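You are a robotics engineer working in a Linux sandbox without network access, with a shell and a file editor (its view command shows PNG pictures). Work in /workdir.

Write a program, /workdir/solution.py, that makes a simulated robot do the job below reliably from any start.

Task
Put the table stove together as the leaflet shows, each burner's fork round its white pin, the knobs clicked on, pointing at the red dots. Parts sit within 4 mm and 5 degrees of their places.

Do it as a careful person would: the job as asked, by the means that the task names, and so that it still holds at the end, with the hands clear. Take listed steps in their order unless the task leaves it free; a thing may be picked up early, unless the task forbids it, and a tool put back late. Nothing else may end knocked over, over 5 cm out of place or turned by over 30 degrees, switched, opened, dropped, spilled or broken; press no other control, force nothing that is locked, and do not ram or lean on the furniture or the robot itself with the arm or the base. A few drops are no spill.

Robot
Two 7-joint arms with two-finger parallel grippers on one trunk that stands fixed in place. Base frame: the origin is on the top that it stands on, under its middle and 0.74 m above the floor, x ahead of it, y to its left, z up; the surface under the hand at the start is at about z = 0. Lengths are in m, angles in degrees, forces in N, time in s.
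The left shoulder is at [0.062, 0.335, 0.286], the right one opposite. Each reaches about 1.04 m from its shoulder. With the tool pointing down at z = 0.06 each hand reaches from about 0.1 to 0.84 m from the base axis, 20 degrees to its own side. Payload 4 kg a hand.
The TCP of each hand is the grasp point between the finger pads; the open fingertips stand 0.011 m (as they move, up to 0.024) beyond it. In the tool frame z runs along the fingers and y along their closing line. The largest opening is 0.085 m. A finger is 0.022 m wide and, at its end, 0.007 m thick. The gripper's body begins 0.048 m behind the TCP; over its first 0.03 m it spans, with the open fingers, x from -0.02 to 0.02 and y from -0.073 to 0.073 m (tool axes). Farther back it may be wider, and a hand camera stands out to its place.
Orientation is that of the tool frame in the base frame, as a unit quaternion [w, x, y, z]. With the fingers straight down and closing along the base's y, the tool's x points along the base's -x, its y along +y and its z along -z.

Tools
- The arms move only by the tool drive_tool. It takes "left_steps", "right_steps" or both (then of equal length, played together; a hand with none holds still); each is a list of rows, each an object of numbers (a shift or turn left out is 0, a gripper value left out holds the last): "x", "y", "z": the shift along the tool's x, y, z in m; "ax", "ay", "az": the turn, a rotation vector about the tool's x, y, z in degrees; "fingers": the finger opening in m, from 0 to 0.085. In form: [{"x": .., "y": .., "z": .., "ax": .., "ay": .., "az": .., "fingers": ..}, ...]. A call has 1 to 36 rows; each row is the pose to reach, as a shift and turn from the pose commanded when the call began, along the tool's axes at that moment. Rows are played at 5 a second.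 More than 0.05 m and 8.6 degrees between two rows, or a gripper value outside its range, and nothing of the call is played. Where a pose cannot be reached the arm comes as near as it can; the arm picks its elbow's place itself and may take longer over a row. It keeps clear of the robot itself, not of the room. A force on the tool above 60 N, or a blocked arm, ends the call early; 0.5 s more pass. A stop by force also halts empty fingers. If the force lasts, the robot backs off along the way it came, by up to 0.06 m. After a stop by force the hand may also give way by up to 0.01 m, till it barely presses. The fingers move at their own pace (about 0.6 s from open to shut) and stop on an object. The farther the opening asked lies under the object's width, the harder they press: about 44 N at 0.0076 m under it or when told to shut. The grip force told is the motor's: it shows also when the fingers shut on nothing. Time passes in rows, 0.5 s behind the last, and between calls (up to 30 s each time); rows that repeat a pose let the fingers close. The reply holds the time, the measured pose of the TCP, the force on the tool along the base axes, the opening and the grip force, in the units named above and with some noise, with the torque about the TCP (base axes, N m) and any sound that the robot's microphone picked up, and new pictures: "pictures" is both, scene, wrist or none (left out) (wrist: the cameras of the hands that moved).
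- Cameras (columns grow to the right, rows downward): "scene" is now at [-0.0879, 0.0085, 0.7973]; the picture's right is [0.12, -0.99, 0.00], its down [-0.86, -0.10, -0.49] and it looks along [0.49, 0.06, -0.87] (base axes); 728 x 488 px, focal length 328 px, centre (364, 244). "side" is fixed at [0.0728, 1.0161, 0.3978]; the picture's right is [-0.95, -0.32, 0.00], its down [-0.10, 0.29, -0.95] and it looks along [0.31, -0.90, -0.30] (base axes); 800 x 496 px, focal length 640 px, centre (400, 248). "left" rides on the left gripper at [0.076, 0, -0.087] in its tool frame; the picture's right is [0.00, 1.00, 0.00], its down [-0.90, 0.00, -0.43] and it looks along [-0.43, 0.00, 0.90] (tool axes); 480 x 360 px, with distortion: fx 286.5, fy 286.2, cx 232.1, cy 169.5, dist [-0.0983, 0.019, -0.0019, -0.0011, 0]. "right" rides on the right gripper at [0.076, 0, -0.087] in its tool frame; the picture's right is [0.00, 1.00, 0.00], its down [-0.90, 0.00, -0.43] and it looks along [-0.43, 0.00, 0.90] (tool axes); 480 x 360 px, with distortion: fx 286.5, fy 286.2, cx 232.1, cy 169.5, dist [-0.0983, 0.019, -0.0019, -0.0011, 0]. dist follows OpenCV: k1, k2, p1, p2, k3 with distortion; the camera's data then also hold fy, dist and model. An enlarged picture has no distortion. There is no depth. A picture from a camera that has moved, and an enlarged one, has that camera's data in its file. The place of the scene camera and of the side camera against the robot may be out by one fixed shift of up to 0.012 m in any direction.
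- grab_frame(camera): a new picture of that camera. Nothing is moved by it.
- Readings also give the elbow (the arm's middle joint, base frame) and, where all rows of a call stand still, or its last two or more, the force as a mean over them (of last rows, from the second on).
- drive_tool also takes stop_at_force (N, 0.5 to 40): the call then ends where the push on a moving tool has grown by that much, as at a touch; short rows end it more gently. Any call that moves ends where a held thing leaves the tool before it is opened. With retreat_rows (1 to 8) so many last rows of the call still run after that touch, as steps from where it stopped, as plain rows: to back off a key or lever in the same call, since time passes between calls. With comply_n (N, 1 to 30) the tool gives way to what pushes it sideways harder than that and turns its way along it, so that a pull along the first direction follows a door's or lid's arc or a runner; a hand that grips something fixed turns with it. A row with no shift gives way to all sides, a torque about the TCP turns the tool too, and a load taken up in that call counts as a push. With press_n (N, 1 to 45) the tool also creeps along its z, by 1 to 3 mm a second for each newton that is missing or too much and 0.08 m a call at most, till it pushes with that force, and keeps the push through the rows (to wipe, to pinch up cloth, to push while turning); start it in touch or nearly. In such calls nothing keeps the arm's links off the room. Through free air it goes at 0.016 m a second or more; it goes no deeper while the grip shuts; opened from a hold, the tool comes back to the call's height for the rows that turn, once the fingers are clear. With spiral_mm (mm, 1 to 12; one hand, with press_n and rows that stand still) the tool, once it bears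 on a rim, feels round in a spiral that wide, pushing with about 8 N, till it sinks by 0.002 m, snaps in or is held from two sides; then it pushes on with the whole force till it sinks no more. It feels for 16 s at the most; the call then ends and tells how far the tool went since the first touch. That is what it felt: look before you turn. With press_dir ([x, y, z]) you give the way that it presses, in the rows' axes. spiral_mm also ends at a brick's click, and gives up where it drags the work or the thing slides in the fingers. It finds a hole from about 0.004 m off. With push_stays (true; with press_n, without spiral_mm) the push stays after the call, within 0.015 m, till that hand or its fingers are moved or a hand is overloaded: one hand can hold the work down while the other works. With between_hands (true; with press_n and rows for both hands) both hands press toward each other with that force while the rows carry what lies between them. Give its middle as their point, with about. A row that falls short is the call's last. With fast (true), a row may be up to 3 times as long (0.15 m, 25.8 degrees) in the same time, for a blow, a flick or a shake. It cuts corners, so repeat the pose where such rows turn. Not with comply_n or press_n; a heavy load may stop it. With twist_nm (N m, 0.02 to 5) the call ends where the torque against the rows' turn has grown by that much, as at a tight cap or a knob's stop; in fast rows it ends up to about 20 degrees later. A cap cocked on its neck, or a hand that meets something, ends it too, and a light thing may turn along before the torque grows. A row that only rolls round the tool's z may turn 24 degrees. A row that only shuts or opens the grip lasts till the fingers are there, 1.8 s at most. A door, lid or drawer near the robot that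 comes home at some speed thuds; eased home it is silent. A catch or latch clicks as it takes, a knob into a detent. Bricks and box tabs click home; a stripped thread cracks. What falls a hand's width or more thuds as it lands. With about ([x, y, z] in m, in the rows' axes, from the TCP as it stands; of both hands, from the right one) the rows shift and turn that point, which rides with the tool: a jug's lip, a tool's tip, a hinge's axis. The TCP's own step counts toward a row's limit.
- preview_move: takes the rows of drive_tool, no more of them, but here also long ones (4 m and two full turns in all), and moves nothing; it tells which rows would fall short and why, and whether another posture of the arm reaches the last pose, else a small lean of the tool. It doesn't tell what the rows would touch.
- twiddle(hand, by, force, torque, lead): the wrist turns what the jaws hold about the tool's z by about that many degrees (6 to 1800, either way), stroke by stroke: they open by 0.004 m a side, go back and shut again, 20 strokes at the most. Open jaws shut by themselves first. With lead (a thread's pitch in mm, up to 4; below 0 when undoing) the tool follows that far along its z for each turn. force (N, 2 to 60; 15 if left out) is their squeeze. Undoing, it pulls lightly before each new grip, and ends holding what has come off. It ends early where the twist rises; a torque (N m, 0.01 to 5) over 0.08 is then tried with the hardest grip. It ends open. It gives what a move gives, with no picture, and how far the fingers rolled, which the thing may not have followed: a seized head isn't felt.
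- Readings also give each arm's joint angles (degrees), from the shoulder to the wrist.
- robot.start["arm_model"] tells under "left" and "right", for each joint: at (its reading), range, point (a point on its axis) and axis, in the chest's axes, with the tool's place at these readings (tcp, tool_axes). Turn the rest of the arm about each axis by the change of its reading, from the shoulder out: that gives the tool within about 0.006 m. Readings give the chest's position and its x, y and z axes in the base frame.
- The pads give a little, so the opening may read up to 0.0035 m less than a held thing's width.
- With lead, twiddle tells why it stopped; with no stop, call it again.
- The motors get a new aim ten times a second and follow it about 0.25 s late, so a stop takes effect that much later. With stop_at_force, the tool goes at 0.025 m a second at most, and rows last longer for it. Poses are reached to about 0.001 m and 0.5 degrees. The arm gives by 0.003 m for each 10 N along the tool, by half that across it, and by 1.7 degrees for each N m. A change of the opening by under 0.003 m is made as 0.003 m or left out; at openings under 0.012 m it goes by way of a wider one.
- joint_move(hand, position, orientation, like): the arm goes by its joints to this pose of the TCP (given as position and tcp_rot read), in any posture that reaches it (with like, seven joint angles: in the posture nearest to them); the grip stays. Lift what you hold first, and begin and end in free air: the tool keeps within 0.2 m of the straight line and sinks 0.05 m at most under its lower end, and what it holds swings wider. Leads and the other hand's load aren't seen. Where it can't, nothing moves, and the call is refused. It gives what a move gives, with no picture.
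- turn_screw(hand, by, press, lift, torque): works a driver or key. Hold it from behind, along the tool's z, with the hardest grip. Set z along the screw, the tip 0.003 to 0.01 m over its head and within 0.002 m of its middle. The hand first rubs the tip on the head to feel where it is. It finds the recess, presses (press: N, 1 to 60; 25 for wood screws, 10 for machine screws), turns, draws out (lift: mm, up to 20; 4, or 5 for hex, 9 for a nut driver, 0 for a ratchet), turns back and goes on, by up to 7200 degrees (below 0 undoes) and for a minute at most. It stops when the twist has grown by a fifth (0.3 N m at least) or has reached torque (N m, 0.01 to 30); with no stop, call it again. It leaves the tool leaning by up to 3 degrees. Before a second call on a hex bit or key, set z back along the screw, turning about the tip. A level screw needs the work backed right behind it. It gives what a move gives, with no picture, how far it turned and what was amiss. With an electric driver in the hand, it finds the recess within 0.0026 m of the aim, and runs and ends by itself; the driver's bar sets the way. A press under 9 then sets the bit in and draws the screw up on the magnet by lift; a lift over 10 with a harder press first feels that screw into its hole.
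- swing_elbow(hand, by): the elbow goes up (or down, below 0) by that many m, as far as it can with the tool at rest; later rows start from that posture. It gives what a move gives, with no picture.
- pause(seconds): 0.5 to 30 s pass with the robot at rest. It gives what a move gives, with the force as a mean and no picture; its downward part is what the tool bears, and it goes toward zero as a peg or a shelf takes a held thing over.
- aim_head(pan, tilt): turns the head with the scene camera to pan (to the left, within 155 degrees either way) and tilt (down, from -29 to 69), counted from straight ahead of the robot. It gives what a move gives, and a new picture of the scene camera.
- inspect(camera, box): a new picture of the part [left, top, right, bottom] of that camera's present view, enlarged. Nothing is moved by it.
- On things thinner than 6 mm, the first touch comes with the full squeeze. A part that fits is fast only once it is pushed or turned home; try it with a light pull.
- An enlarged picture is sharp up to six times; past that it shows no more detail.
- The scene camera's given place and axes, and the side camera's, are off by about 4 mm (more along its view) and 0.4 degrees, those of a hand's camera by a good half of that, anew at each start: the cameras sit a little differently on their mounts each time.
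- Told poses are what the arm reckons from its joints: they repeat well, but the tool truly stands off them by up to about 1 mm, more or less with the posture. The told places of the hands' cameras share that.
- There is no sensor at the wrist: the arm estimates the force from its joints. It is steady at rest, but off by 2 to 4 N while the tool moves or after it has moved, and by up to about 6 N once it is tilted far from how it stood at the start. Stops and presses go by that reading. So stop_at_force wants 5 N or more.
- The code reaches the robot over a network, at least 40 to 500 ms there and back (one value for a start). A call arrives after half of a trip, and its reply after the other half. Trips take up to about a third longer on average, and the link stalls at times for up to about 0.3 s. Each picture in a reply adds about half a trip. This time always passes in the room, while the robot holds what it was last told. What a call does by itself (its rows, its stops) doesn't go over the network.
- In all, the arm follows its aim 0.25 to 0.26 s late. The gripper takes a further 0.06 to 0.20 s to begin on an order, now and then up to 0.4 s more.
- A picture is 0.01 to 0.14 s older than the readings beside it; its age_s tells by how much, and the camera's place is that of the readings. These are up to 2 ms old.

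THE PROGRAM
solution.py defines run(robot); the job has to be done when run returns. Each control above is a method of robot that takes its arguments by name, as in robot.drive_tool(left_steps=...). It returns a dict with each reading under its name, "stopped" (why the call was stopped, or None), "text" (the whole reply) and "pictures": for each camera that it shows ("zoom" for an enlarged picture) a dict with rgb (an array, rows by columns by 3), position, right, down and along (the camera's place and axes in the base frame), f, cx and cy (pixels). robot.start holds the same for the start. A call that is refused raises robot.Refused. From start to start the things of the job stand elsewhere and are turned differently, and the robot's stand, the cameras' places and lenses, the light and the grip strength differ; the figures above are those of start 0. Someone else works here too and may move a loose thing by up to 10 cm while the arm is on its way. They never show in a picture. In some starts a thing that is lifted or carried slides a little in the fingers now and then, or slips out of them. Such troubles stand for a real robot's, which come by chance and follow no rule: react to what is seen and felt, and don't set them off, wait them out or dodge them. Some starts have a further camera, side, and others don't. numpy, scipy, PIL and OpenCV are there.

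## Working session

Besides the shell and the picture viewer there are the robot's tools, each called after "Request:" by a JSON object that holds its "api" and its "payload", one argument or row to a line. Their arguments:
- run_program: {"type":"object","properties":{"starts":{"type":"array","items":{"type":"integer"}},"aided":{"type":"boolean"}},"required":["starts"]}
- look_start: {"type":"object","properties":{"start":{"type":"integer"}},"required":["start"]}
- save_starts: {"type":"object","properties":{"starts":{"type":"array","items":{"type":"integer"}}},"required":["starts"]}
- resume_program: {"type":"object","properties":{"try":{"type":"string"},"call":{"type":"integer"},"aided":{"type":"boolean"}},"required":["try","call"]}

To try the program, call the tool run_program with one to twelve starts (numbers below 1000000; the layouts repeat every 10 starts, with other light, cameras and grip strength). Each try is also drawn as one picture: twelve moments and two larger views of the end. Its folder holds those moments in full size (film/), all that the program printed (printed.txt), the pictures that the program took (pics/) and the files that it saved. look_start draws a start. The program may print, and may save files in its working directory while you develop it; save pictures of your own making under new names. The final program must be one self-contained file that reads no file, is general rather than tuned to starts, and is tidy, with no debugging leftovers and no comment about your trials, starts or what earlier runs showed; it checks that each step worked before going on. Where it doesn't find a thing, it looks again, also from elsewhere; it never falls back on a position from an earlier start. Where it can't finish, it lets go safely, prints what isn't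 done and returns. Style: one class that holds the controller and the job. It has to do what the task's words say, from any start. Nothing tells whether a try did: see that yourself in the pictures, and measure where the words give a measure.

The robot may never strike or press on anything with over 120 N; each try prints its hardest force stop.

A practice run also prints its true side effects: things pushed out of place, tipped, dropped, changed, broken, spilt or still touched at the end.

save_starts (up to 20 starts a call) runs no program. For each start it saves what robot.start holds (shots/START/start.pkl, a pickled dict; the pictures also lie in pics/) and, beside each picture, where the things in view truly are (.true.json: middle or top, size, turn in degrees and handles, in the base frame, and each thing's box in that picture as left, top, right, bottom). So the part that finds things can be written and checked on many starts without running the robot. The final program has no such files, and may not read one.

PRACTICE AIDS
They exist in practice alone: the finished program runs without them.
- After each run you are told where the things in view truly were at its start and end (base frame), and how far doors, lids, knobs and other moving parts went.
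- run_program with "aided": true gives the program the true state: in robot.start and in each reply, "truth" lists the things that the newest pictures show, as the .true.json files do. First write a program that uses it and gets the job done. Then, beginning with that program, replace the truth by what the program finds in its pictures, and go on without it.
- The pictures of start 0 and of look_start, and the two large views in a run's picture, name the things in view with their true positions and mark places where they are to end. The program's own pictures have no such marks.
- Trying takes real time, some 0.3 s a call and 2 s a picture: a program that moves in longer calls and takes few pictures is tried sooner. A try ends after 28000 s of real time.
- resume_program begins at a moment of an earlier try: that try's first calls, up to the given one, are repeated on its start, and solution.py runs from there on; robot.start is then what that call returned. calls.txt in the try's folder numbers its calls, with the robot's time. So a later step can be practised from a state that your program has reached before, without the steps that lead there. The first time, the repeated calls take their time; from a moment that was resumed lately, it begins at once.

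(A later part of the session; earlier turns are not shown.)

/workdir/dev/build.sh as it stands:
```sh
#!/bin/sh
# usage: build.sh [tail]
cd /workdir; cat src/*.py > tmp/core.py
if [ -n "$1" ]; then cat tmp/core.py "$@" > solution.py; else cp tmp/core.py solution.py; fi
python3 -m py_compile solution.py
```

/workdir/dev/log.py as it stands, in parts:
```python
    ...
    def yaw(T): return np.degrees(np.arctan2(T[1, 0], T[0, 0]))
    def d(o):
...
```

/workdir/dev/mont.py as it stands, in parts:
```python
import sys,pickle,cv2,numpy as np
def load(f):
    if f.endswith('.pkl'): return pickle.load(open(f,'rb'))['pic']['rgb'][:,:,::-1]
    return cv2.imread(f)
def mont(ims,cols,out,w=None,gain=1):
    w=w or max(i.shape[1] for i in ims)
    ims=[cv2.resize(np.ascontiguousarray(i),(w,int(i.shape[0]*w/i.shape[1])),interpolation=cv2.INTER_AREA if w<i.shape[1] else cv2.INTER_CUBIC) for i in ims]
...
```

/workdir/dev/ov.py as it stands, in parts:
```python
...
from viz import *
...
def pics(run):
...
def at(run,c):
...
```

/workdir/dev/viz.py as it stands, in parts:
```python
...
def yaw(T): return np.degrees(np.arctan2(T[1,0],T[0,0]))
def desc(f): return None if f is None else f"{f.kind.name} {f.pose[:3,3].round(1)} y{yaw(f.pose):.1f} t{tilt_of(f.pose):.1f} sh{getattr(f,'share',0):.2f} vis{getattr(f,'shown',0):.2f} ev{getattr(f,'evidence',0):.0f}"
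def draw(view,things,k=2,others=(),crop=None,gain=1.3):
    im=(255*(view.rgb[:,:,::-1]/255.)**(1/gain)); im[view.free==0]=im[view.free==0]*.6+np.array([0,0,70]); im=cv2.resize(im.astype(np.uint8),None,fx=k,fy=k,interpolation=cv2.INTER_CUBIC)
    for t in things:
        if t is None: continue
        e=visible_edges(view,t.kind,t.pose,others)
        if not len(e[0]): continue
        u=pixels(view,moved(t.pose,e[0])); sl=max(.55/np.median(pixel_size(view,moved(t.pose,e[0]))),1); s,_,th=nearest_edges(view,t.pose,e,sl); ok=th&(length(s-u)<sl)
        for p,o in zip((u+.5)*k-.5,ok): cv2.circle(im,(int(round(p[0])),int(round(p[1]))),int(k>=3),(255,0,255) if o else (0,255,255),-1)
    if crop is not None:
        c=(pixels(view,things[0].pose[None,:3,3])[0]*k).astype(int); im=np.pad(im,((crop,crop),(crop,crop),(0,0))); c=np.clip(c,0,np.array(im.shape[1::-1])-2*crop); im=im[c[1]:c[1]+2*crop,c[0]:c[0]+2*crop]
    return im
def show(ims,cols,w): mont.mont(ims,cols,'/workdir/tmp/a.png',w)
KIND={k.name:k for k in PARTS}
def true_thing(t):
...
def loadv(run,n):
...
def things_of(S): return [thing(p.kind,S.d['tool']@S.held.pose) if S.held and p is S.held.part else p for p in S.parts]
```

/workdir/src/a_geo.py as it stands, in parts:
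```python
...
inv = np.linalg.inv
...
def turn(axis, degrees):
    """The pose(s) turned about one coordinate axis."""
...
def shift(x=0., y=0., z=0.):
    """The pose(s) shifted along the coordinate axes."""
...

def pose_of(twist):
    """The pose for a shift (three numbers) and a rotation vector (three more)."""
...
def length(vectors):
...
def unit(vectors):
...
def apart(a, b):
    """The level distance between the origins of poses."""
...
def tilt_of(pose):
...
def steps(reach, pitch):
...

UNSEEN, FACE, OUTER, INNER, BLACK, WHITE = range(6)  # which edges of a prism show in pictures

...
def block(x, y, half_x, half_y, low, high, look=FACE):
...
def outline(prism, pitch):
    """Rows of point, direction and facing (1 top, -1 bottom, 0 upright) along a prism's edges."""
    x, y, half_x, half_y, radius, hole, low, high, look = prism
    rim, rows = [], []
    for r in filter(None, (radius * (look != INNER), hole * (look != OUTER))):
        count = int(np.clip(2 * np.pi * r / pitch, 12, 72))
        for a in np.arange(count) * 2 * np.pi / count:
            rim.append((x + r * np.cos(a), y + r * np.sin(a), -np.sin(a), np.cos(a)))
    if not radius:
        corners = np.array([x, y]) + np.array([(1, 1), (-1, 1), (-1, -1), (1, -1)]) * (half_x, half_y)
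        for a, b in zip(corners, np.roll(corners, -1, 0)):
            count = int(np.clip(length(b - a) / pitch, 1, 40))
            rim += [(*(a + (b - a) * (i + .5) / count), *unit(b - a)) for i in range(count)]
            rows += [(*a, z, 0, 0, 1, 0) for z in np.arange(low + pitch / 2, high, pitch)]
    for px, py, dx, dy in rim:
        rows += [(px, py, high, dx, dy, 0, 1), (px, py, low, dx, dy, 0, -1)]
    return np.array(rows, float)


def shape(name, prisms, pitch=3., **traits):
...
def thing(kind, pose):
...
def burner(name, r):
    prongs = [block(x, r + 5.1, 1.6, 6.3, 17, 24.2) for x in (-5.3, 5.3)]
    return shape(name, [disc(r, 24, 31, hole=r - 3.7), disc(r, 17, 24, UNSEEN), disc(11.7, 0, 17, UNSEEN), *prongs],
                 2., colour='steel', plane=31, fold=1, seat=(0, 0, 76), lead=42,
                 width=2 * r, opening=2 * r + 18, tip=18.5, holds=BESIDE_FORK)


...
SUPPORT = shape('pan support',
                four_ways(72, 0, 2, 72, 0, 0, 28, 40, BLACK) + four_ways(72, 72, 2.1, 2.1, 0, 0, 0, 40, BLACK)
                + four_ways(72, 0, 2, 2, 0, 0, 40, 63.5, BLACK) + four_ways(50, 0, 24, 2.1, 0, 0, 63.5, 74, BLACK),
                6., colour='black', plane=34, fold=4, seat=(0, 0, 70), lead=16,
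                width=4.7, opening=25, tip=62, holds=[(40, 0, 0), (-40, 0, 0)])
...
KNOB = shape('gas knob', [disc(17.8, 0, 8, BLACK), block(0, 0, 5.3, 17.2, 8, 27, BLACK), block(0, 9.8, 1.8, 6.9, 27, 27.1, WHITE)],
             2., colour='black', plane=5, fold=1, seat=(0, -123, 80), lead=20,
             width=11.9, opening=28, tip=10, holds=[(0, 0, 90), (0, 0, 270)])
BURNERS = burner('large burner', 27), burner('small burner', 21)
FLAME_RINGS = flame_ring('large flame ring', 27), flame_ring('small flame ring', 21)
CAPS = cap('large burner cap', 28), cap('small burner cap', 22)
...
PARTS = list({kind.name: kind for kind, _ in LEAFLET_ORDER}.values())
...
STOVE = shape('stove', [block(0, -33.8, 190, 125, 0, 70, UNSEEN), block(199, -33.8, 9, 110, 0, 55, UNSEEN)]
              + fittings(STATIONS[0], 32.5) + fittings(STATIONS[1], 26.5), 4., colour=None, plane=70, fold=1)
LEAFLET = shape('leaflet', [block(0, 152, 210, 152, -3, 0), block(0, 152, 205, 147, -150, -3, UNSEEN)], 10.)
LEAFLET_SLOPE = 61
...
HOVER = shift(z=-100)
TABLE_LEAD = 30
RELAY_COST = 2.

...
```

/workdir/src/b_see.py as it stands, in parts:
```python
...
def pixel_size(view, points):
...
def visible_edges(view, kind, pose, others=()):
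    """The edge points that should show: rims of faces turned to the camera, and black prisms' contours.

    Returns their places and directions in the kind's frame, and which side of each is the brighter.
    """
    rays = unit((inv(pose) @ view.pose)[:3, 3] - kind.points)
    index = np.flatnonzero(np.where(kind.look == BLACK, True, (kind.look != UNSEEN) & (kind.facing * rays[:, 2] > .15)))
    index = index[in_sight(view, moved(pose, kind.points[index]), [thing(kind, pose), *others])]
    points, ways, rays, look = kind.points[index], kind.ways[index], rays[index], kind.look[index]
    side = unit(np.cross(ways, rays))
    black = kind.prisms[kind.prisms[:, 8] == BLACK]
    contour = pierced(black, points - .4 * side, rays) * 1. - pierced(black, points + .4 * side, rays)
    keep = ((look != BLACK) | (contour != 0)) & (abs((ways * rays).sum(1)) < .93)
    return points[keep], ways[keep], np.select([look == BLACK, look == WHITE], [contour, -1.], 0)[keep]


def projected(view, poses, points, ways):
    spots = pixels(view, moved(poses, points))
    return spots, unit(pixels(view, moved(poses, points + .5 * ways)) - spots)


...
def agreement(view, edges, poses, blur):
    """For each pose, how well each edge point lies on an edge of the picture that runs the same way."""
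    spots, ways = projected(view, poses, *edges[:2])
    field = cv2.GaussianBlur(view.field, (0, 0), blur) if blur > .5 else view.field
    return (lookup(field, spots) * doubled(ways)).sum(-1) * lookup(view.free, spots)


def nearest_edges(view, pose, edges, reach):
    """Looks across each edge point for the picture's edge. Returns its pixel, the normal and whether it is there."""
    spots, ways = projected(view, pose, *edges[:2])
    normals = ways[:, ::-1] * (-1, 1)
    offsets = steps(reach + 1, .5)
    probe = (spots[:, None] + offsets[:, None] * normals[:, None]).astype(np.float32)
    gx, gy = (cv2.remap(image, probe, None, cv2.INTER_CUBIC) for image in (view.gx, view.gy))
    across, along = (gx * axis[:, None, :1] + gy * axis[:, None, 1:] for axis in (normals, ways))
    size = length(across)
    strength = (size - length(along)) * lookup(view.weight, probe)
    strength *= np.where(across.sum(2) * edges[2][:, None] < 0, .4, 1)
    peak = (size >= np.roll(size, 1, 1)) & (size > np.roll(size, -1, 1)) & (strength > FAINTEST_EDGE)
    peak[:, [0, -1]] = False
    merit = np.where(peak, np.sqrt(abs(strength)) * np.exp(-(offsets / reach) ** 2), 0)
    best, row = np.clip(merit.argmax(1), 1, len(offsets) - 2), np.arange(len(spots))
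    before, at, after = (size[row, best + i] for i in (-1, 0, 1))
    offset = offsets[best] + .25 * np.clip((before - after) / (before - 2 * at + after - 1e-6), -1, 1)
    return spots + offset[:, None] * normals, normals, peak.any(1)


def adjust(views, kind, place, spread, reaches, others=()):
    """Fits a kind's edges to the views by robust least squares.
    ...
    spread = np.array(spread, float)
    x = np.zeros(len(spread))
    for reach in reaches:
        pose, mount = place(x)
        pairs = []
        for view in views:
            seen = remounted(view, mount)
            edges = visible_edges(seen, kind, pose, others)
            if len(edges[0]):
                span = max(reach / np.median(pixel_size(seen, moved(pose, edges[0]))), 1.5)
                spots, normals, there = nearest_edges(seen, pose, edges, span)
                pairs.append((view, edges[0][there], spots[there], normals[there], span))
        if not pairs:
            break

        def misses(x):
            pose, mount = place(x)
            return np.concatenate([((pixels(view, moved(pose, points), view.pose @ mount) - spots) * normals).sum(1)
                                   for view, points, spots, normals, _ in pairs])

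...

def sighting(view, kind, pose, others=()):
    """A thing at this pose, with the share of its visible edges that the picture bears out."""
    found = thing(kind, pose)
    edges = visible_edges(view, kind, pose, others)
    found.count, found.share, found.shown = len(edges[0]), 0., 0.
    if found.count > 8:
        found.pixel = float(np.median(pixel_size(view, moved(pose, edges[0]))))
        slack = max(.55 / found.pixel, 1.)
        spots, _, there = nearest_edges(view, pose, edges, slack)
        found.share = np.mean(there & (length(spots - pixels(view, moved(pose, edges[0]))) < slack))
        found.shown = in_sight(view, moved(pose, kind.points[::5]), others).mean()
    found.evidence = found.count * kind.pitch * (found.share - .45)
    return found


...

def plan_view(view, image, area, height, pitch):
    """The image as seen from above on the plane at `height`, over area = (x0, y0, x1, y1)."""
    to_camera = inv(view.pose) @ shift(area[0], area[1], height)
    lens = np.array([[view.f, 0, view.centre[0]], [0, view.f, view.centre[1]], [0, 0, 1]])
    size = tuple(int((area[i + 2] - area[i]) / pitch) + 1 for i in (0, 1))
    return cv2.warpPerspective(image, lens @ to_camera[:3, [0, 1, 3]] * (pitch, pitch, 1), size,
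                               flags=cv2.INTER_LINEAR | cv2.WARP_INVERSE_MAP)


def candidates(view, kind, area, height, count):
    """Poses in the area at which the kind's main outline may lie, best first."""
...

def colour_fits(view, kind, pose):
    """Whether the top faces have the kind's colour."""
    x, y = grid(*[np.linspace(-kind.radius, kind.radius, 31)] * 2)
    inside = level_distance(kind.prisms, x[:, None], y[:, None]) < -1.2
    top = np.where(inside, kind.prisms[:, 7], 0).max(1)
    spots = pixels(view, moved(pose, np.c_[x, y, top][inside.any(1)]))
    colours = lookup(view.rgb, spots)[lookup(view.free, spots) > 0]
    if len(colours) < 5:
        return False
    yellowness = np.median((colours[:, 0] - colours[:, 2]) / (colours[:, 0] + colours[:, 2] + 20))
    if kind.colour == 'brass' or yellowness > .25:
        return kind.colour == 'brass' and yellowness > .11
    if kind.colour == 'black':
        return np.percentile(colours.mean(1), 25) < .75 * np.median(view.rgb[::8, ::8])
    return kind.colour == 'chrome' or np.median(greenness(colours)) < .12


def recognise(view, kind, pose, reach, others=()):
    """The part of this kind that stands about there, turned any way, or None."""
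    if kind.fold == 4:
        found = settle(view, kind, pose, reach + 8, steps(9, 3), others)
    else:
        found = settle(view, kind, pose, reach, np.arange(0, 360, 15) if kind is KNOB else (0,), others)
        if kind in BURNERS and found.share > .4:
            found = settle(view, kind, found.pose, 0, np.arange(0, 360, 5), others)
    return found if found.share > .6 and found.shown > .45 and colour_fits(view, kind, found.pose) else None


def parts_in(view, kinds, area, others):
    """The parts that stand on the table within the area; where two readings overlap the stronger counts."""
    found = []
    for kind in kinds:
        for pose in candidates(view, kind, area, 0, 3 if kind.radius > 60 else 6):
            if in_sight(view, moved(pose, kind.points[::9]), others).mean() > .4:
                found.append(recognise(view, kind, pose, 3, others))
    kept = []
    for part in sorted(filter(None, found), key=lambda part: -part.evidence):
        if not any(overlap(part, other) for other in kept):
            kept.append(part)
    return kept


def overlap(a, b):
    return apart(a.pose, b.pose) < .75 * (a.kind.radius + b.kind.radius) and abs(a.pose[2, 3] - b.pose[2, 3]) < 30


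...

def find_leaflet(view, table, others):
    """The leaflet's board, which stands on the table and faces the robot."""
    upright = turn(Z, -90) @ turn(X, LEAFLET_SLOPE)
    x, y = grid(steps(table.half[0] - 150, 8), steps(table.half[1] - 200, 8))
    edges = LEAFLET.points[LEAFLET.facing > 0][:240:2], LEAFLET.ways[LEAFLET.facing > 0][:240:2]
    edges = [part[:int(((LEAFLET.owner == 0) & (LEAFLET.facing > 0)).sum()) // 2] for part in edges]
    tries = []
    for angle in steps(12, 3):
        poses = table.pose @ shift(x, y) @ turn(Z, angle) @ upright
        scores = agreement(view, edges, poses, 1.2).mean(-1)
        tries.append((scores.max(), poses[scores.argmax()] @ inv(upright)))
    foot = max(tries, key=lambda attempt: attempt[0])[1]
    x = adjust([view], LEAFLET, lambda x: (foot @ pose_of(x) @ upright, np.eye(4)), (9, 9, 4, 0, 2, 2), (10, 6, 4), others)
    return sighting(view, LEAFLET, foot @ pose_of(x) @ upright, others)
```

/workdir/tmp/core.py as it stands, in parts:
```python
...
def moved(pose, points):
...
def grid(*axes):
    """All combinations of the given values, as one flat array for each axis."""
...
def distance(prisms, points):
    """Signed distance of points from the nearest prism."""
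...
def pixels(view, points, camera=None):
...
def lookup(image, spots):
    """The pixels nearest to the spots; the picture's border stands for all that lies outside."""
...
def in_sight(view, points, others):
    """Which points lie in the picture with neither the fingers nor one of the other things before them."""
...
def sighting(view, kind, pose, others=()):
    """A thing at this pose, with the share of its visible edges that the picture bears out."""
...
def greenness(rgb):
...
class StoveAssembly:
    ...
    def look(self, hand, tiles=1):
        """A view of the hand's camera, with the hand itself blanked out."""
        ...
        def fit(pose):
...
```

View /workdir/tmp/a.png

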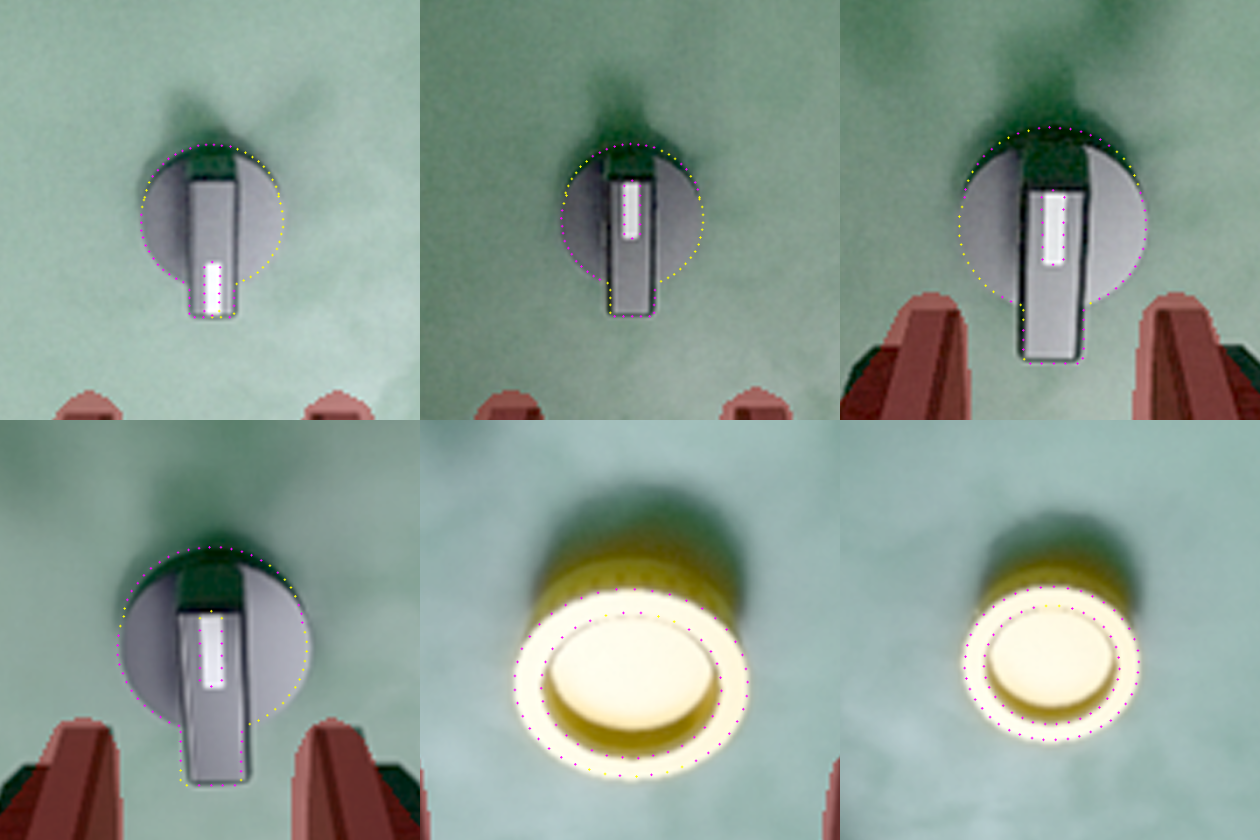

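```bash
cd /workdir && grep -H -E "left the tool|SLIP|LANDED" runs/01*/log.txt | cut -c1-260 | sed 's/runs\///; s/log.txt//' | head -40
cat > tmp/u6.py <<'EOF'
import sys; sys.path.insert(0,'/workdir/dev')
from viz import *
from ov import *
import collections
R=collections.defaultdict(list)
for run in sys.argv[1:]:
  for c,n in pics(run).items():
    S,v=loadv(run,n); T=things_of(S)
    for t,p in zip(T,S.parts):
        if p.station is not None or t is not p or t.kind.radius>40: continue
        oth=[o for o in T if o is not t]+[S.stove]+S.room
        if in_sight(v,moved(t.pose,t.kind.points[::9]),oth).mean()<.7: continue
        f=sighting(v,t.kind,t.pose,oth)
        if f.shown>.7 and f.pixel<1.3 and f.share>.45:
            kind=t.kind
            P=np.transpose(grid(*np.linspace(kind.low,kind.high,17).T)); P=P[distance(kind.prisms,P)<-1]
            spots = pixels(v, moved(t.pose, P))
            col = lookup(v.rgb, spots)[lookup(v.free, spots) > 0]
            y=(col[:,0]-col[:,2])/(col[:,0]+col[:,2]+20)
            if len(col)>5: R[kind.name].append((np.percentile(y,50),np.percentile(y,85),np.percentile(col.mean(1),20)/np.median(v.rgb[::8,::8]),np.median(greenness(col)),np.percentile(greenness(col),25)))
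for k,a in R.items(): a=np.array(a); print(k,len(a),*[np.percentile(a[:,i],[0,5,95,100]).round(2).tolist() for i in range(5)])
EOF
time python3 tmp/u6.py 011_start0 012_start{1,2,3} 013_start{3,4,5,6,7,8}
```

```text
012_start1/: 362 c297    !! joint_move ['stopped (right hand): the held thing left the tool; the commanded pose is now the measured one']
012_start2/: 407 c237    !! drive_tool ['stopped in row 2 (right hand): the held thing left the tool; the commanded pose is now the measured one']
012_start3/: 253 c135    !! joint_move ['stopped (right hand): the held thing left the tool; the commanded pose is now the measured one']
013_start4/: 334 c266    !! joint_move ['stopped (left hand): the held thing left the tool; the commanded pose is now the measured one']
013_start4/: 334 c266  SLIP knob ring left <513.2 442.1 107.7 y13.9 t0.2>
013_start4/: 336 c269  LANDED {'name': 'knob ring', 'centre': [0.509, 0.469, 0.005], 'size': [0.048, 0.048, 0.009], 'yaw': -31.0, 'tilt': 0, 'foot_top_z': [0.0, 0.009]}
013_start4/: 338 c271  LANDED {'name': 'knob ring', 'centre': [0.509, 0.469, 0.005], 'size': [0.048, 0.048, 0.009], 'yaw': -31.0, 'tilt': 0, 'foot_top_z': [0.0, 0.009]}
013_start4/: 340 c273  LANDED {'name': 'knob ring', 'centre': [0.509, 0.469, 0.005], 'size': [0.048, 0.048, 0.009], 'yaw': -31.0, 'tilt': 0, 'foot_top_z': [0.0, 0.009]}
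013_start4/: 342 c275  LANDED {'name': 'knob ring', 'centre': [0.509, 0.469, 0.005], 'size': [0.048, 0.048, 0.009], 'yaw': -31.0, 'tilt': 0, 'foot_top_z': [0.0, 0.009]}
013_start7/: 248 c107    !! drive_tool ['stopped in row 2 (right hand): the held thing left the tool; the commanded pose is now the measured one']
013_start7/: 248 c107  SLIP large burner right <90.4 184.1 80.0 y-157.1 t8.1>
013_start7/: 251 c110  LANDED {'name': 'large burner', 'centre': [0.099, 0.175, 0.016], 'size': [0.054, 0.065, 0.031], 'yaw': -78.0, 'tilt': 0, 'foot_top_z': [0.0, 0.031]}
013_start7/: 254 c112  LANDED {'name': 'large burner', 'centre': [0.099, 0.175, 0.016], 'size': [0.054, 0.065, 0.031], 'yaw': -78.0, 'tilt': 0, 'foot_top_z': [0.0, 0.031]}
013_start7/: 256 c114  LANDED {'name': 'large burner', 'centre': [0.099, 0.175, 0.016], 'size': [0.054, 0.065, 0.031], 'yaw': -78.0, 'tilt': 0, 'foot_top_z': [0.0, 0.031]}
013_start7/: 259 c116  LANDED {'name': 'large burner', 'centre': [0.099, 0.175, 0.016], 'size': [0.054, 0.065, 0.031], 'yaw': -78.0, 'tilt': 0, 'foot_top_z': [0.0, 0.031]}
013_start8/: 365 c275    !! joint_move ['heard: thud', 'stopped (right hand): the held thing left the tool; the commanded pose is now the measured one']
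013_start8/: 365 c275  SLIP knob ring right <505.9 -148.5 200.4 y4.7 t0.2>
013_start8/: 367 c278  LANDED {'name': 'knob ring', 'centre': [0.511, -0.158, 0.005], 'size': [0.048, 0.048, 0.009], 'yaw': -171.0, 'tilt': 0, 'foot_top_z': [0.0, 0.009]}
013_start8/: 369 c280  LANDED {'name': 'knob ring', 'centre': [0.511, -0.158, 0.005], 'size': [0.048, 0.048, 0.009], 'yaw': -171.0, 'tilt': 0, 'foot_top_z': [0.0, 0.009]}
013_start8/: 372 c283  LANDED {'name': 'knob ring', 'centre': [0.511, -0.158, 0.005], 'size': [0.048, 0.048, 0.009], 'yaw': -171.0, 'tilt': 0, 'foot_top_z': [0.0, 0.009]}
013_start8/: 373 c285  LANDED {'name': 'knob ring', 'centre': [0.511, -0.158, 0.005], 'size': [0.048, 0.048, 0.009], 'yaw': -171.0, 'tilt': 0, 'foot_top_z': [0.0, 0.009]}
small burner 32 [-0.17, -0.12, 0.04, 0.04] [-0.07, -0.06, 0.06, 0.12] [0.35, 0.36, 2.95, 3.23] [-0.08, -0.04, 0.43, 0.56] [-0.11, -0.05, 0.04, 0.05]
small flame ring 41 [0.08, 0.1, 0.74, 0.75] [0.16, 0.17, 0.78, 0.79] [0.34, 0.35, 2.13, 2.62] [-0.62, -0.61, -0.07, 0.0] [-0.66, -0.64, -0.13, -0.11]
gas knob 115 [-0.35, -0.23, 0.02, 0.12] [-0.27, -0.09, 0.1, 0.19] [0.0, 0.01, 0.56, 0.6] [-0.27, -0.09, 0.28, 0.37] [-0.38, -0.13, 0.09, 0.15]
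knob ring 94 [-0.37, -0.22, 0.1, 0.13] [-0.19, -0.1, 0.14, 0.23] [0.0, 0.02, 1.62, 1.91] [-0.21, -0.1, 0.18, 0.38] [-0.31, -0.11, 0.06, 0.19]
large burner cap 15 [-0.16, -0.14, 0.06, 0.07] [-0.11, -0.1, 0.11, 0.12] [0.06, 0.09, 0.39, 0.45] [-0.31, -0.26, -0.03, -0.01] [-0.39, -0.33, -0.04, -0.02]
large burner 24 [-0.05, -0.04, 0.01, 0.03] [-0.04, -0.04, 0.04, 0.05] [0.71, 0.79, 2.68, 2.85] [-0.03, -0.02, 0.03, 0.03] [-0.05, -0.05, 0.02, 0.02]
large flame ring 22 [0.28, 0.45, 0.73, 0.75] [0.46, 0.54, 0.77, 0.78] [0.42, 0.43, 1.63, 1.97] [-0.64, -0.61, -0.4, -0.21] [-0.71, -0.7, -0.46, -0.39]
small burner cap 17 [-0.17, -0.15, -0.03, 0.01] [-0.1, -0.1, 0.01, 0.07] [0.13, 0.15, 0.32, 0.38] [-0.17, -0.1, -0.01, -0.01] [-0.29, -0.16, -0.03, -0.03]
real	1m2.691s
user	0m55.390s
sys	0m6.893s
```

```bash
cd /workdir && mkdir -p old && cp -r src old/src_ctx3 && python3 - <<'EOF'
import re
def sub(path, old, new, count=1):
    s=open(path).read(); assert s.count(old)>=1, (path, old); 
    assert count!=1 or s.count(old)==1, ('many', old)
    open(path,'w').write(s.replace(old,new))
A='src/a_geo.py'; B='src/b_see.py'
sub(A,"UNSEEN, FACE, OUTER, INNER, BLACK, WHITE = range(6)  # which edges of a prism show in pictures",
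"""# Which edges of a prism show in pictures: none, the rims of its faces, only the outer or the inner rim,
# or its contour. The white mark and the prongs tell which way round a part lies.
UNSEEN, FACE, OUTER, INNER, BLACK, WHITE, PRONG = range(7)""")
sub(A,"""    rim, rows = [], []
""","""    rim, rows, pitch = [], [], pitch * (.6 if look >= WHITE else 1)
""")
sub(A,"block(x, r + 5.1, 1.6, 6.3, 17, 24.2) for","block(x, r + 5.1, 1.6, 6.3, 17, 24.2, PRONG) for")
s=open(A).read(); s=re.sub(r"colour='\w+', ","",s).replace("colour=None, ",""); open(A,'w').write(s)
sub(A,"TABLE_LEAD = 30\n","TABLE_LEAD = 80  # no loose part is taller\n")

sub(B,'''    """The edge points that should show: rims of faces turned to the camera, and black prisms' contours.

    Returns their places and directions in the kind's frame, and which side of each is the brighter.
    """''','''    """The edge points that should show: rims of faces turned to the camera, and black prisms' contours.

    Gives their places and directions in the kind's frame, which side of each is the brighter, and
    which of them tell the way round.
    """''')
sub(B,"""    return points[keep], ways[keep], np.select([look == BLACK, look == WHITE], [contour, -1.], 0)[keep]


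def projected(view, poses, points, ways):
    spots = pixels(view, moved(poses, points))
    return spots, unit(pixels(view, moved(poses, points + .5 * ways)) - spots)
""","""    brighter = np.select([look == BLACK, look == WHITE], [contour, -1.], 0)
    pixel = float(np.median(pixel_size(view, moved(pose, points if len(points) else kind.points))))
    return SimpleNamespace(points=points[keep], ways=ways[keep], brighter=brighter[keep], telling=look[keep] >= WHITE, pixel=pixel)


def projected(view, poses, edges):
    spots = pixels(view, moved(poses, edges.points))
    return spots, unit(pixels(view, moved(poses, edges.points + .5 * edges.ways)) - spots)
""")
sub(B,"projected(view, poses, *edges[:2])","projected(view, poses, edges)")
sub(B,"projected(view, pose, *edges[:2])","projected(view, pose, edges)")
sub(B,"""    strength *= np.where(across.sum(2) * edges[2][:, None] < 0, .4, 1)
""","")
sub(B,"""    merit = np.where(peak, np.sqrt(abs(strength)) * np.exp(-(offsets / reach) ** 2), 0)
""","""    strength *= np.where(across.sum(2) * edges.brighter[:, None] < 0, .4, 1)
    merit = np.where(peak, np.sqrt(abs(strength)) * np.exp(-(offsets / reach) ** 2), 0)
""")
sub(B,"""            if len(edges[0]):
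                span = max(reach / np.median(pixel_size(seen, moved(pose, edges[0]))), 1.5)
                spots, normals, there = nearest_edges(seen, pose, edges, span)
                pairs.append((view, edges[0][there], spots[there], normals[there], span))""",
"""            if len(edges.points):
                span = max(reach / edges.pixel, 1.5)
                spots, normals, there = nearest_edges(seen, pose, edges, span)
                pairs.append((view, edges.points[there], spots[there], normals[there], span))""")
s=open(B).read()
a=s.index("def sighting("); b=s.index("def plan_view(")
s=s[:a]+'''def sighting(views, kind, pose, others=()):
    """A thing at this pose, with the share of its visible edges that the pictures bear out."""
    found, hits, telling = thing(kind, pose), [], []
    for view in views:
        edges = visible_edges(view, kind, pose, others)
        found.pixel, slack = edges.pixel, max(.55 / edges.pixel, 1.)
        if len(edges.points) > 8:
            spots, _, there = nearest_edges(view, pose, edges, slack)
            there &= length(spots - pixels(view, moved(pose, edges.points))) < slack
            hits, telling = hits + list(there), telling + list(there[edges.telling])
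    found.count, found.share, found.marked = len(hits), np.mean(hits or [0]), np.mean(telling) if len(telling) > 6 else 0.
    found.shown = max(in_sight(view, moved(pose, kind.points[::5]), others).mean() for view in views)
    found.evidence = found.count * kind.pitch * (found.share - .45)
    return found


def refined(views, kind, pose, spread, reaches, others=(), pivot=None):
    """The sighting after a fit. The spread is meant along the axes of `pivot`, or else those of the base."""
    pivot = shift(*pose[:3, 3]) if pivot is None else pivot
    x = adjust(views, kind, lambda x: (pivot @ pose_of(x) @ inv(pivot) @ pose, np.eye(4)), spread, reaches, others)
    return sighting(views, kind, pivot @ pose_of(x) @ inv(pivot) @ pose, others)


def best_of(view, kind, pose, poses, pitch, others=()):
    """Of the poses near a pose, the one that suits the picture best, and how well."""
    edges = visible_edges(view, kind, pose, others)
    if not len(edges.points):
        return 0., pose
    scores = (agreement(view, edges, poses, .4 * pitch / edges.pixel) - .4).sum(-1)
    return scores.max(), poses[scores.argmax()]


def settle(view, kind, pose, reach, turns=(0,), others=()):
    """Finds a resting thing that lies within `reach` of a pose and is turned about its axis by one of `turns`."""
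    pitch = max(reach / 4, 1.)
    shifts = shift(*grid(steps(reach, pitch), steps(reach, pitch)))
    tries = [best_of(view, kind, turned, shifts @ turned, pitch, others) for turned in pose @ turn(Z, turns)]
    pose = max(tries, key=lambda attempt: attempt[0])[1]
    return refined([view], kind, pose, (4, 4, 0, 0, 0, 5 * bool(kind.fold or tilt_of(pose))), (pitch + 1, 1.5, 1, .7), others)


'''+s[b:]
a=s.index("def colour_fits("); b=s.index("def overlap(")
s=s[:a]+'''def colour_fits(view, kind, pose):
    """Whether some of the part has its kind's colour; glare may whiten the rest."""
    points = np.transpose(grid(*np.linspace(kind.low, kind.high, 17).T))
    spots = pixels(view, moved(pose, points[distance(kind.prisms, points) < -1]))
    colours = lookup(view.rgb, spots)[lookup(view.free, spots) > 0]
    if len(colours) < 5:
        return kind.radius > 60
    yellowness = np.percentile((colours[:, 0] - colours[:, 2]) / (colours[:, 0] + colours[:, 2] + 20), 85)
    if kind in FLAME_RINGS:
        return yellowness > .14
    dark = np.percentile(colours.mean(1), 20) < .7 * np.median(view.rgb[::8, ::8])
    return yellowness < .3 and np.percentile(greenness(colours), 25) < .22 and (dark or kind not in (*CAPS, KNOB, SUPPORT))


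def recognise(view, kind, pose, reach, others=()):
    """The part of this kind that rests about there, turned any way, or None."""
    if kind is SUPPORT:
        found = settle(view, kind, pose, reach + 8, steps(9, 3), others)
    else:
        found = settle(view, kind, pose, reach, np.arange(0, 360, 15) if kind is KNOB else (0,), others)
        if kind in BURNERS and found.share > .3:
            found = settle(view, kind, found.pose, 0, np.arange(0, 360, 5), others)
    return found if found.share > .55 and found.shown > .45 else None


def parts_in(view, kinds, area, others):
    """The parts that stand on the table within the area; where two readings overlap the stronger counts."""
    found = []
    for kind in kinds:
        for pose in candidates(view, kind, area, 0, 3 if kind.radius > 60 else 6):
            if in_sight(view, moved(pose, kind.points[::9]), others).mean() > .4:
                part = recognise(view, kind, pose, 3, others)
                if part and part.share > .62 and (kind.fold != 1 or part.marked > .5) and colour_fits(view, kind, part.pose):
                    found.append(part)
    kept = []
    for part in sorted(found, key=lambda part: -part.evidence):
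        if not any(overlap(part, other) for other in kept):
            kept.append(part)
    return kept


'''+s[b:]
a=s.index("def find_leaflet(")
s=s[:a]+'''def find_leaflet(view, table, others):
    """The leaflet's board, which stands on the table and faces the robot."""
    upright = turn(Z, -90) @ turn(X, LEAFLET_SLOPE)
    x, y = grid(steps(table.half[0] - 150, 8), steps(table.half[1] - 200, 8))
    rim = np.flatnonzero((LEAFLET.owner == 0) & (LEAFLET.facing > 0))[::2]
    edges = SimpleNamespace(points=LEAFLET.points[rim], ways=LEAFLET.ways[rim])
    tries = []
    for angle in steps(12, 3):
        feet = table.pose @ shift(x, y) @ turn(Z, angle)
        scores = agreement(view, edges, feet @ upright, 1.2).mean(-1)
        tries.append((scores.max(), feet[scores.argmax()]))
    foot = max(tries, key=lambda attempt: attempt[0])[1]
    return refined([view], LEAFLET, foot @ upright, (9, 9, 4, 0, 2, 2), (10, 6, 4), others, foot)
'''
open(B,'w').write(s)
V='dev/viz.py'
sub(V,"if not len(e[0]): continue","if not len(e.points): continue")
sub(V,"u=pixels(view,moved(t.pose,e[0])); sl=max(.55/np.median(pixel_size(view,moved(t.pose,e[0]))),1)","u=pixels(view,moved(t.pose,e.points)); sl=max(.55/e.pixel,1)")
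sub(V,"vis{getattr(f,'shown',0):.2f}","mk{getattr(f,'marked',0):.2f} vis{getattr(f,'shown',0):.2f}")
sub('dev/ov.py',"sighting(v,","sighting([v],")
EOF
dev/build.sh dev/log.py
cat > tmp/u7.py <<'EOF'
# parts_in on stored views against the truth
import sys; sys.path.insert(0,'/workdir/dev')
from viz import *
from ov import *
import collections
R=collections.Counter(); M=collections.defaultdict(list)
for run in sys.argv[1:]:
  P=pics(run)
  for c,n in list(P.items()):
    S,v=loadv(run,n)
    if S.held or not S.d['truth'] or not (v.rgb.shape[0]>600 and v.f>500 or n%5==0): continue
    tr=[true_thing(t) for t in S.d['truth'] if t['name'] in KIND and t['foot_top_z'][0]<.005]
    if not tr: continue
    fixed=[S.stove]+S.room+[p for p in S.parts if p.station is not None]
    x,y=grid(steps(440,20),steps(690,20)); cells=moved(S.table.pose,np.c_[x,y,0*x]); cells=cells[in_sight(v,cells,fixed)&(pixel_size(v,cells)<1.3)]
    if not len(cells): continue
    F=[f for f in parts_in(v,PARTS,(*cells[:,:2].min(0),*cells[:,:2].max(0)),fixed) if f.pixel<=1.3 and length(cells-f.pose[:3,3]).min()<=40]
    for f in F:
        m=[t for t in tr if t.kind is f.kind and apart(t.pose,f.pose)<12]
        if not m: print('FALSE',run,c,desc(f),[t.kind.name for t in tr if apart(t.pose,f.pose)<30]); R['false']+=1; continue
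        dy=(yaw(f.pose)-yaw(m[0].pose)+180/max(f.kind.fold,1))%(360/max(f.kind.fold,1))-180/max(f.kind.fold,1)
        if f.kind.fold and abs(dy)>8: print('YAW',run,c,desc(f),round(dy))
        R['ok']+=1; M[f.kind.name].append((f.share,f.marked))
    for t in tr:
        pts=moved(t.pose,t.kind.points[::5])
        if in_sight(v,pts,fixed+[o for o in tr if o is not t]).mean()>.8 and pixel_size(v,pts).max()<1.25 and not any(f.kind is t.kind and apart(f.pose,t.pose)<12 for f in F):
            g=recognise(v,t.kind,t.pose,6,fixed); print('MISS',run,c,t.kind.name,desc(g),g and colour_fits(v,g.kind,g.pose)); R['miss']+=1
print(R)
for k,a in M.items(): print(k,len(a),*[np.percentile(np.array(a)[:,i],[0,10,50]).round(2).tolist() for i in range(2)])
EOF
(time python3 tmp/u7.py 011_start0 012_start{1,2,3} 013_start3 > tmp/o1.txt 2>&1 &  python3 tmp/u7.py 013_start{4,5,6,7,8} > tmp/o2.txt 2>&1; wait); cat tmp/o1.txt tmp/o2.txt
```

```text
FALSE 011_start0 35 small burner cap [ 403.5 -315.1    0. ] y0.0 t0.0 sh0.67 mk0.00 vis1.00 ev31 ['knob ring']
MISS 011_start0 35 knob ring knob ring [ 403.  -314.8    0.5] y-83.0 t0.0 sh0.68 mk0.00 vis1.00 ev50 True
FALSE 011_start0 45 small burner cap [ 398.6 -314.6    0. ] y0.0 t0.0 sh0.65 mk0.00 vis0.53 ev14 ['knob ring']
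MISS 011_start0 58 small burner cap small burner cap [ 576.8 -459.9    0. ] y-75.0 t0.0 sh0.91 mk0.00 vis0.93 ev47 True
MISS 011_start0 76 large burner cap large burner cap [654.3 467.9   0. ] y35.0 t0.0 sh0.83 mk0.00 vis1.00 ev67 True
MISS 011_start0 278 gas knob gas knob [ 391.2 -452.8    0.5] y49.2 t0.0 sh0.82 mk0.93 vis1.00 ev74 True
MISS 011_start0 293 gas knob gas knob [ 391.  -452.8    0.5] y49.2 t0.0 sh0.85 mk0.93 vis1.00 ev80 True
MISS 012_start2 39 large burner cap large burner cap [634.8 355.4   0. ] y147.0 t0.0 sh0.92 mk0.00 vis1.00 ev82 True
MISS 012_start2 39 knob ring knob ring [649.6 536.    0.5] y147.0 t0.0 sh0.61 mk0.00 vis0.91 ev28 True
MISS 012_start2 113 large burner large burner [202.9 491.4   0.5] y-155.9 t0.0 sh0.90 mk0.88 vis1.00 ev153 True
MISS 012_start2 164 gas knob gas knob [435.7 543.6   0.5] y31.3 t0.0 sh0.79 mk0.91 vis0.95 ev67 True
MISS 012_start2 232 gas knob gas knob [ 322.1 -411.6    0.5] y-113.2 t0.0 sh0.77 mk0.93 vis0.97 ev69 True
MISS 012_start3 33 pan support pan support [ 450.4 -555.6    0. ] y-91.6 t0.0 sh0.86 mk0.00 vis0.99 ev724 True
MISS 012_start3 33 gas knob gas knob [ 225.1 -720.8    0.5] y-4.7 t0.0 sh0.93 mk0.96 vis1.00 ev98 True
MISS 012_start3 43 knob ring knob ring [349.5  52.2   0.5] y-147.0 t0.0 sh0.58 mk0.00 vis1.00 ev28 True
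MISS 012_start3 53 large burner large burner [216.9 162.3   0.5] y-158.3 t0.0 sh0.83 mk0.83 vis0.94 ev118 True
MISS 012_start3 58 knob ring knob ring [ 509.  -717.7    0.5] y92.0 t0.0 sh0.56 mk0.00 vis1.00 ev24 True
MISS 013_start3 33 gas knob gas knob [ 225.2 -721.2    0.5] y-4.5 t0.0 sh0.94 mk0.96 vis1.00 ev100 True
FALSE 013_start3 65 small burner cap [347.3  52.4   0. ] y0.0 t0.0 sh0.68 mk0.00 vis0.47 ev15 ['knob ring']
Counter({'ok': 164, 'miss': 16, 'false': 3})
pan support 26 [0.86, 0.88, 0.93] [0.0, 0.0, 0.0]
drip pan 20 [0.83, 0.9, 0.99] [0.0, 0.0, 0.0]
large burner 11 [0.82, 0.83, 0.95] [0.81, 0.82, 0.86]
gas knob 24 [0.81, 0.87, 0.93] [0.93, 0.93, 1.0]
small burner 11 [0.78, 0.8, 0.94] [0.65, 0.8, 0.89]
small flame ring 13 [0.73, 0.75, 0.82] [0.0, 0.0, 0.0]
small burner cap 15 [0.65, 0.76, 0.89] [0.0, 0.0, 0.0]
large flame ring 10 [0.76, 0.79, 0.92] [0.0, 0.0, 0.0]
knob ring 25 [0.65, 0.7, 0.79] [0.0, 0.0, 0.0]
large burner cap 9 [0.64, 0.68, 0.9] [0.0, 0.0, 0.0]
MISS 013_start4 331 gas knob gas knob [205.7 566.1   0.5] y77.2 t0.0 sh0.62 mk0.93 vis1.00 ev31 True
MISS 013_start5 41 gas knob gas knob [ 329.7 -475.7    0.5] y33.3 t0.0 sh0.94 mk1.00 vis0.88 ev92 True
MISS 013_start5 91 large burner large burner [110.3 530.1   0.5] y-135.3 t0.0 sh0.75 mk0.30 vis1.00 ev102 True
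MISS 013_start6 34 gas knob gas knob [ 246.2 -720.9    0.5] y94.6 t0.0 sh0.92 mk0.93 vis1.00 ev98 True
MISS 013_start6 39 drip pan drip pan [ 248.9 -572.     0. ] y-84.0 t0.0 sh1.00 mk0.00 vis1.00 ev238 True
MISS 013_start8 29 gas knob gas knob [ 238.8 -550.     0.5] y-137.7 t0.0 sh0.89 mk0.96 vis1.00 ev90 True
MISS 013_start8 49 knob ring knob ring [ 522.8 -603.8    0.5] y173.0 t0.0 sh0.76 mk0.00 vis1.00 ev66 False
Counter({'ok': 162, 'miss': 7})
pan support 17 [0.72, 0.84, 0.93] [0.0, 0.0, 0.0]
drip pan 19 [0.82, 0.85, 0.96] [0.0, 0.0, 0.0]
large burner 6 [0.87, 0.88, 0.95] [0.78, 0.8, 0.86]
gas knob 39 [0.65, 0.86, 0.94] [0.79, 0.92, 0.96]
large burner cap 9 [0.71, 0.73, 0.85] [0.0, 0.0, 0.0]
small burner 9 [0.78, 0.81, 0.91] [0.62, 0.73, 0.93]
small flame ring 12 [0.75, 0.87, 0.94] [0.0, 0.0, 0.0]
knob ring 28 [0.63, 0.71, 0.81] [0.0, 0.0, 0.0]
small burner cap 12 [0.76, 0.83, 0.91] [0.0, 0.0, 0.0]
large flame ring 11 [0.75, 0.85, 0.88] [0.0, 0.0, 0.0]
real	5m39.927s
user	5m31.779s
sys	0m4.208s
```

```bash
cd /workdir && cat > tmp/u8.py <<'EOF'
import sys; sys.path.insert(0,'/workdir/dev')
from viz import *
from ov import *
for a in sys.argv[1:]:
    run,c,name=a.split(':'); kind=KIND[name.replace('_',' ')]
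    S,v=at(run,int(c))
    tr=[true_thing(t) for t in S.d['truth'] if t['name']==kind.name and t['foot_top_z'][0]<.005]
    fixed=[S.stove]+S.room+[p for p in S.parts if p.station is not None]
    x,y=grid(steps(440,20),steps(690,20)); cells=moved(S.table.pose,np.c_[x,y,0*x]); cells=cells[in_sight(v,cells,fixed)&(pixel_size(v,cells)<1.3)]
    area=(*cells[:,:2].min(0),*cells[:,:2].max(0))
    print(a,np.round(area),[t.pose[:2,3] for t in tr], S.table.pose[:2,3])
    for i,p in enumerate(candidates(v,kind,area,0,14)):
        if min(apart(p,t.pose) for t in tr)<25: print('  ',i,p[:2,3],desc(recognise(v,kind,p,3,fixed)))
EOF
python3 tmp/u8.py 011_start0:35:knob_ring 011_start0:58:small_burner_cap 011_start0:76:large_burner_cap 011_start0:278:gas_knob 012_start2:39:large_burner_cap 012_start2:113:large_burner 012_start2:164:gas_knob 012_start3:33:pan_support 012_start3:33:gas_knob 012_start3:53:large_burner 013_start5:41:gas_knob 013_start6:39:drip_pan 013_start8:29:gas_knob
```

```text
011_start0:35:knob_ring [ 133. -615.  813. -135.] [array([406., 200.]), array([ 402., -315.])] [372.5  45. ]
   1 [ 403.1 -314.4] knob ring [ 404.  -314.7    0. ] y0.0 t0.0 sh0.60 mk0.00 vis1.00 ev32
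011_start0:58:small_burner_cap [ -67. -635.  653. -135.] [array([ 574., -460.])] [372.5  45. ]
   4 [ 568.8 -466.7] None
   10 [ 571.8 -453.2] None
011_start0:76:large_burner_cap [293.  25. 793. 705.] [array([654., 468.])] [372.5  45. ]
   0 [660.3 466.3] None
   6 [661.8 448.3] None
011_start0:278:gas_knob [ 293. -635.  773. -175.] [array([195., 470.]), array([ 390., -452.])] [372.5  45. ]
012_start2:39:large_burner_cap [ 341. -110.  820.  551.] [array([635., 355.])] [381.9   8.7]
   1 [639.4 353.7] None
   5 [640.9 335.7] None
012_start2:113:large_burner [-40. 306. 520. 589.] [array([203.7, 491. ])] [381.9   8.7]
   0 [203.  490.9] large burner [203. 491.   0.] y-138.8 t0.0 sh0.84 mk0.35 vis1.00 ev131
   3 [210.5 507.4] None
012_start2:164:gas_knob [220.  89. 581. 588.] [array([436., 545.]), array([ 322., -412.])] [381.9   8.7]
   5 [443.5 531.3] None
   13 [445.  541.8] None
012_start3:33:pan_support [ 142. -910.  822. -430.] [array([501.,  41.]), array([ 452., -555.])] [ 382.5 -250. ]
012_start3:33:gas_knob [ 142. -910.  822. -430.] [array([305., 334.]), array([ 226., -720.])] [ 382.5 -250. ]
   0 [ 231.2 -720.8] None
   7 [ 220.7 -722.3] gas knob [ 224.8 -721.     0. ] y-5.0 t0.0 sh0.94 mk0.96 vis1.00 ev100
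012_start3:53:large_burner [ 162. -110.  822.  390.] [array([215.9, 163.1])] [ 382.5 -250. ]
   1 [221. 166.] None
013_start5:41:gas_knob [ -42. -513.  458.  147.] [array([248., 527.]), array([ 330., -477.])] [377.5  47.5]
013_start6:39:drip_pan [ -98. -964.  384. -283.] [array([200.,  34.]), array([ 249., -572.])] [ 339.  -298.6]
   0 [ 254.3 -575.9] None
013_start8:29:gas_knob [ 143. -715.  823. -235.] [array([258., 427.]), array([ 240., -549.])] [382.5 -55. ]
   0 [ 244.7 -548.3] gas knob [ 241.8 -548.9    0. ] y-135.7 t0.0 sh0.56 mk0.79 vis1.00 ev22
   9 [ 232.7 -551.3] None
```

```bash
cd /workdir && cat > tmp/u9.py <<'EOF'
import sys; sys.path.insert(0,'/workdir/dev')
from viz import *
from ov import *
ims=[]
for run,c in (('012_start3',33),('013_start5',41),('011_start0',278),('012_start2',164)):
    S,v=at(run,c); ims.append(draw(v,[],1))
show(ims,2,640)
EOF
python3 tmp/u9.py
```

```text
(no output)
```

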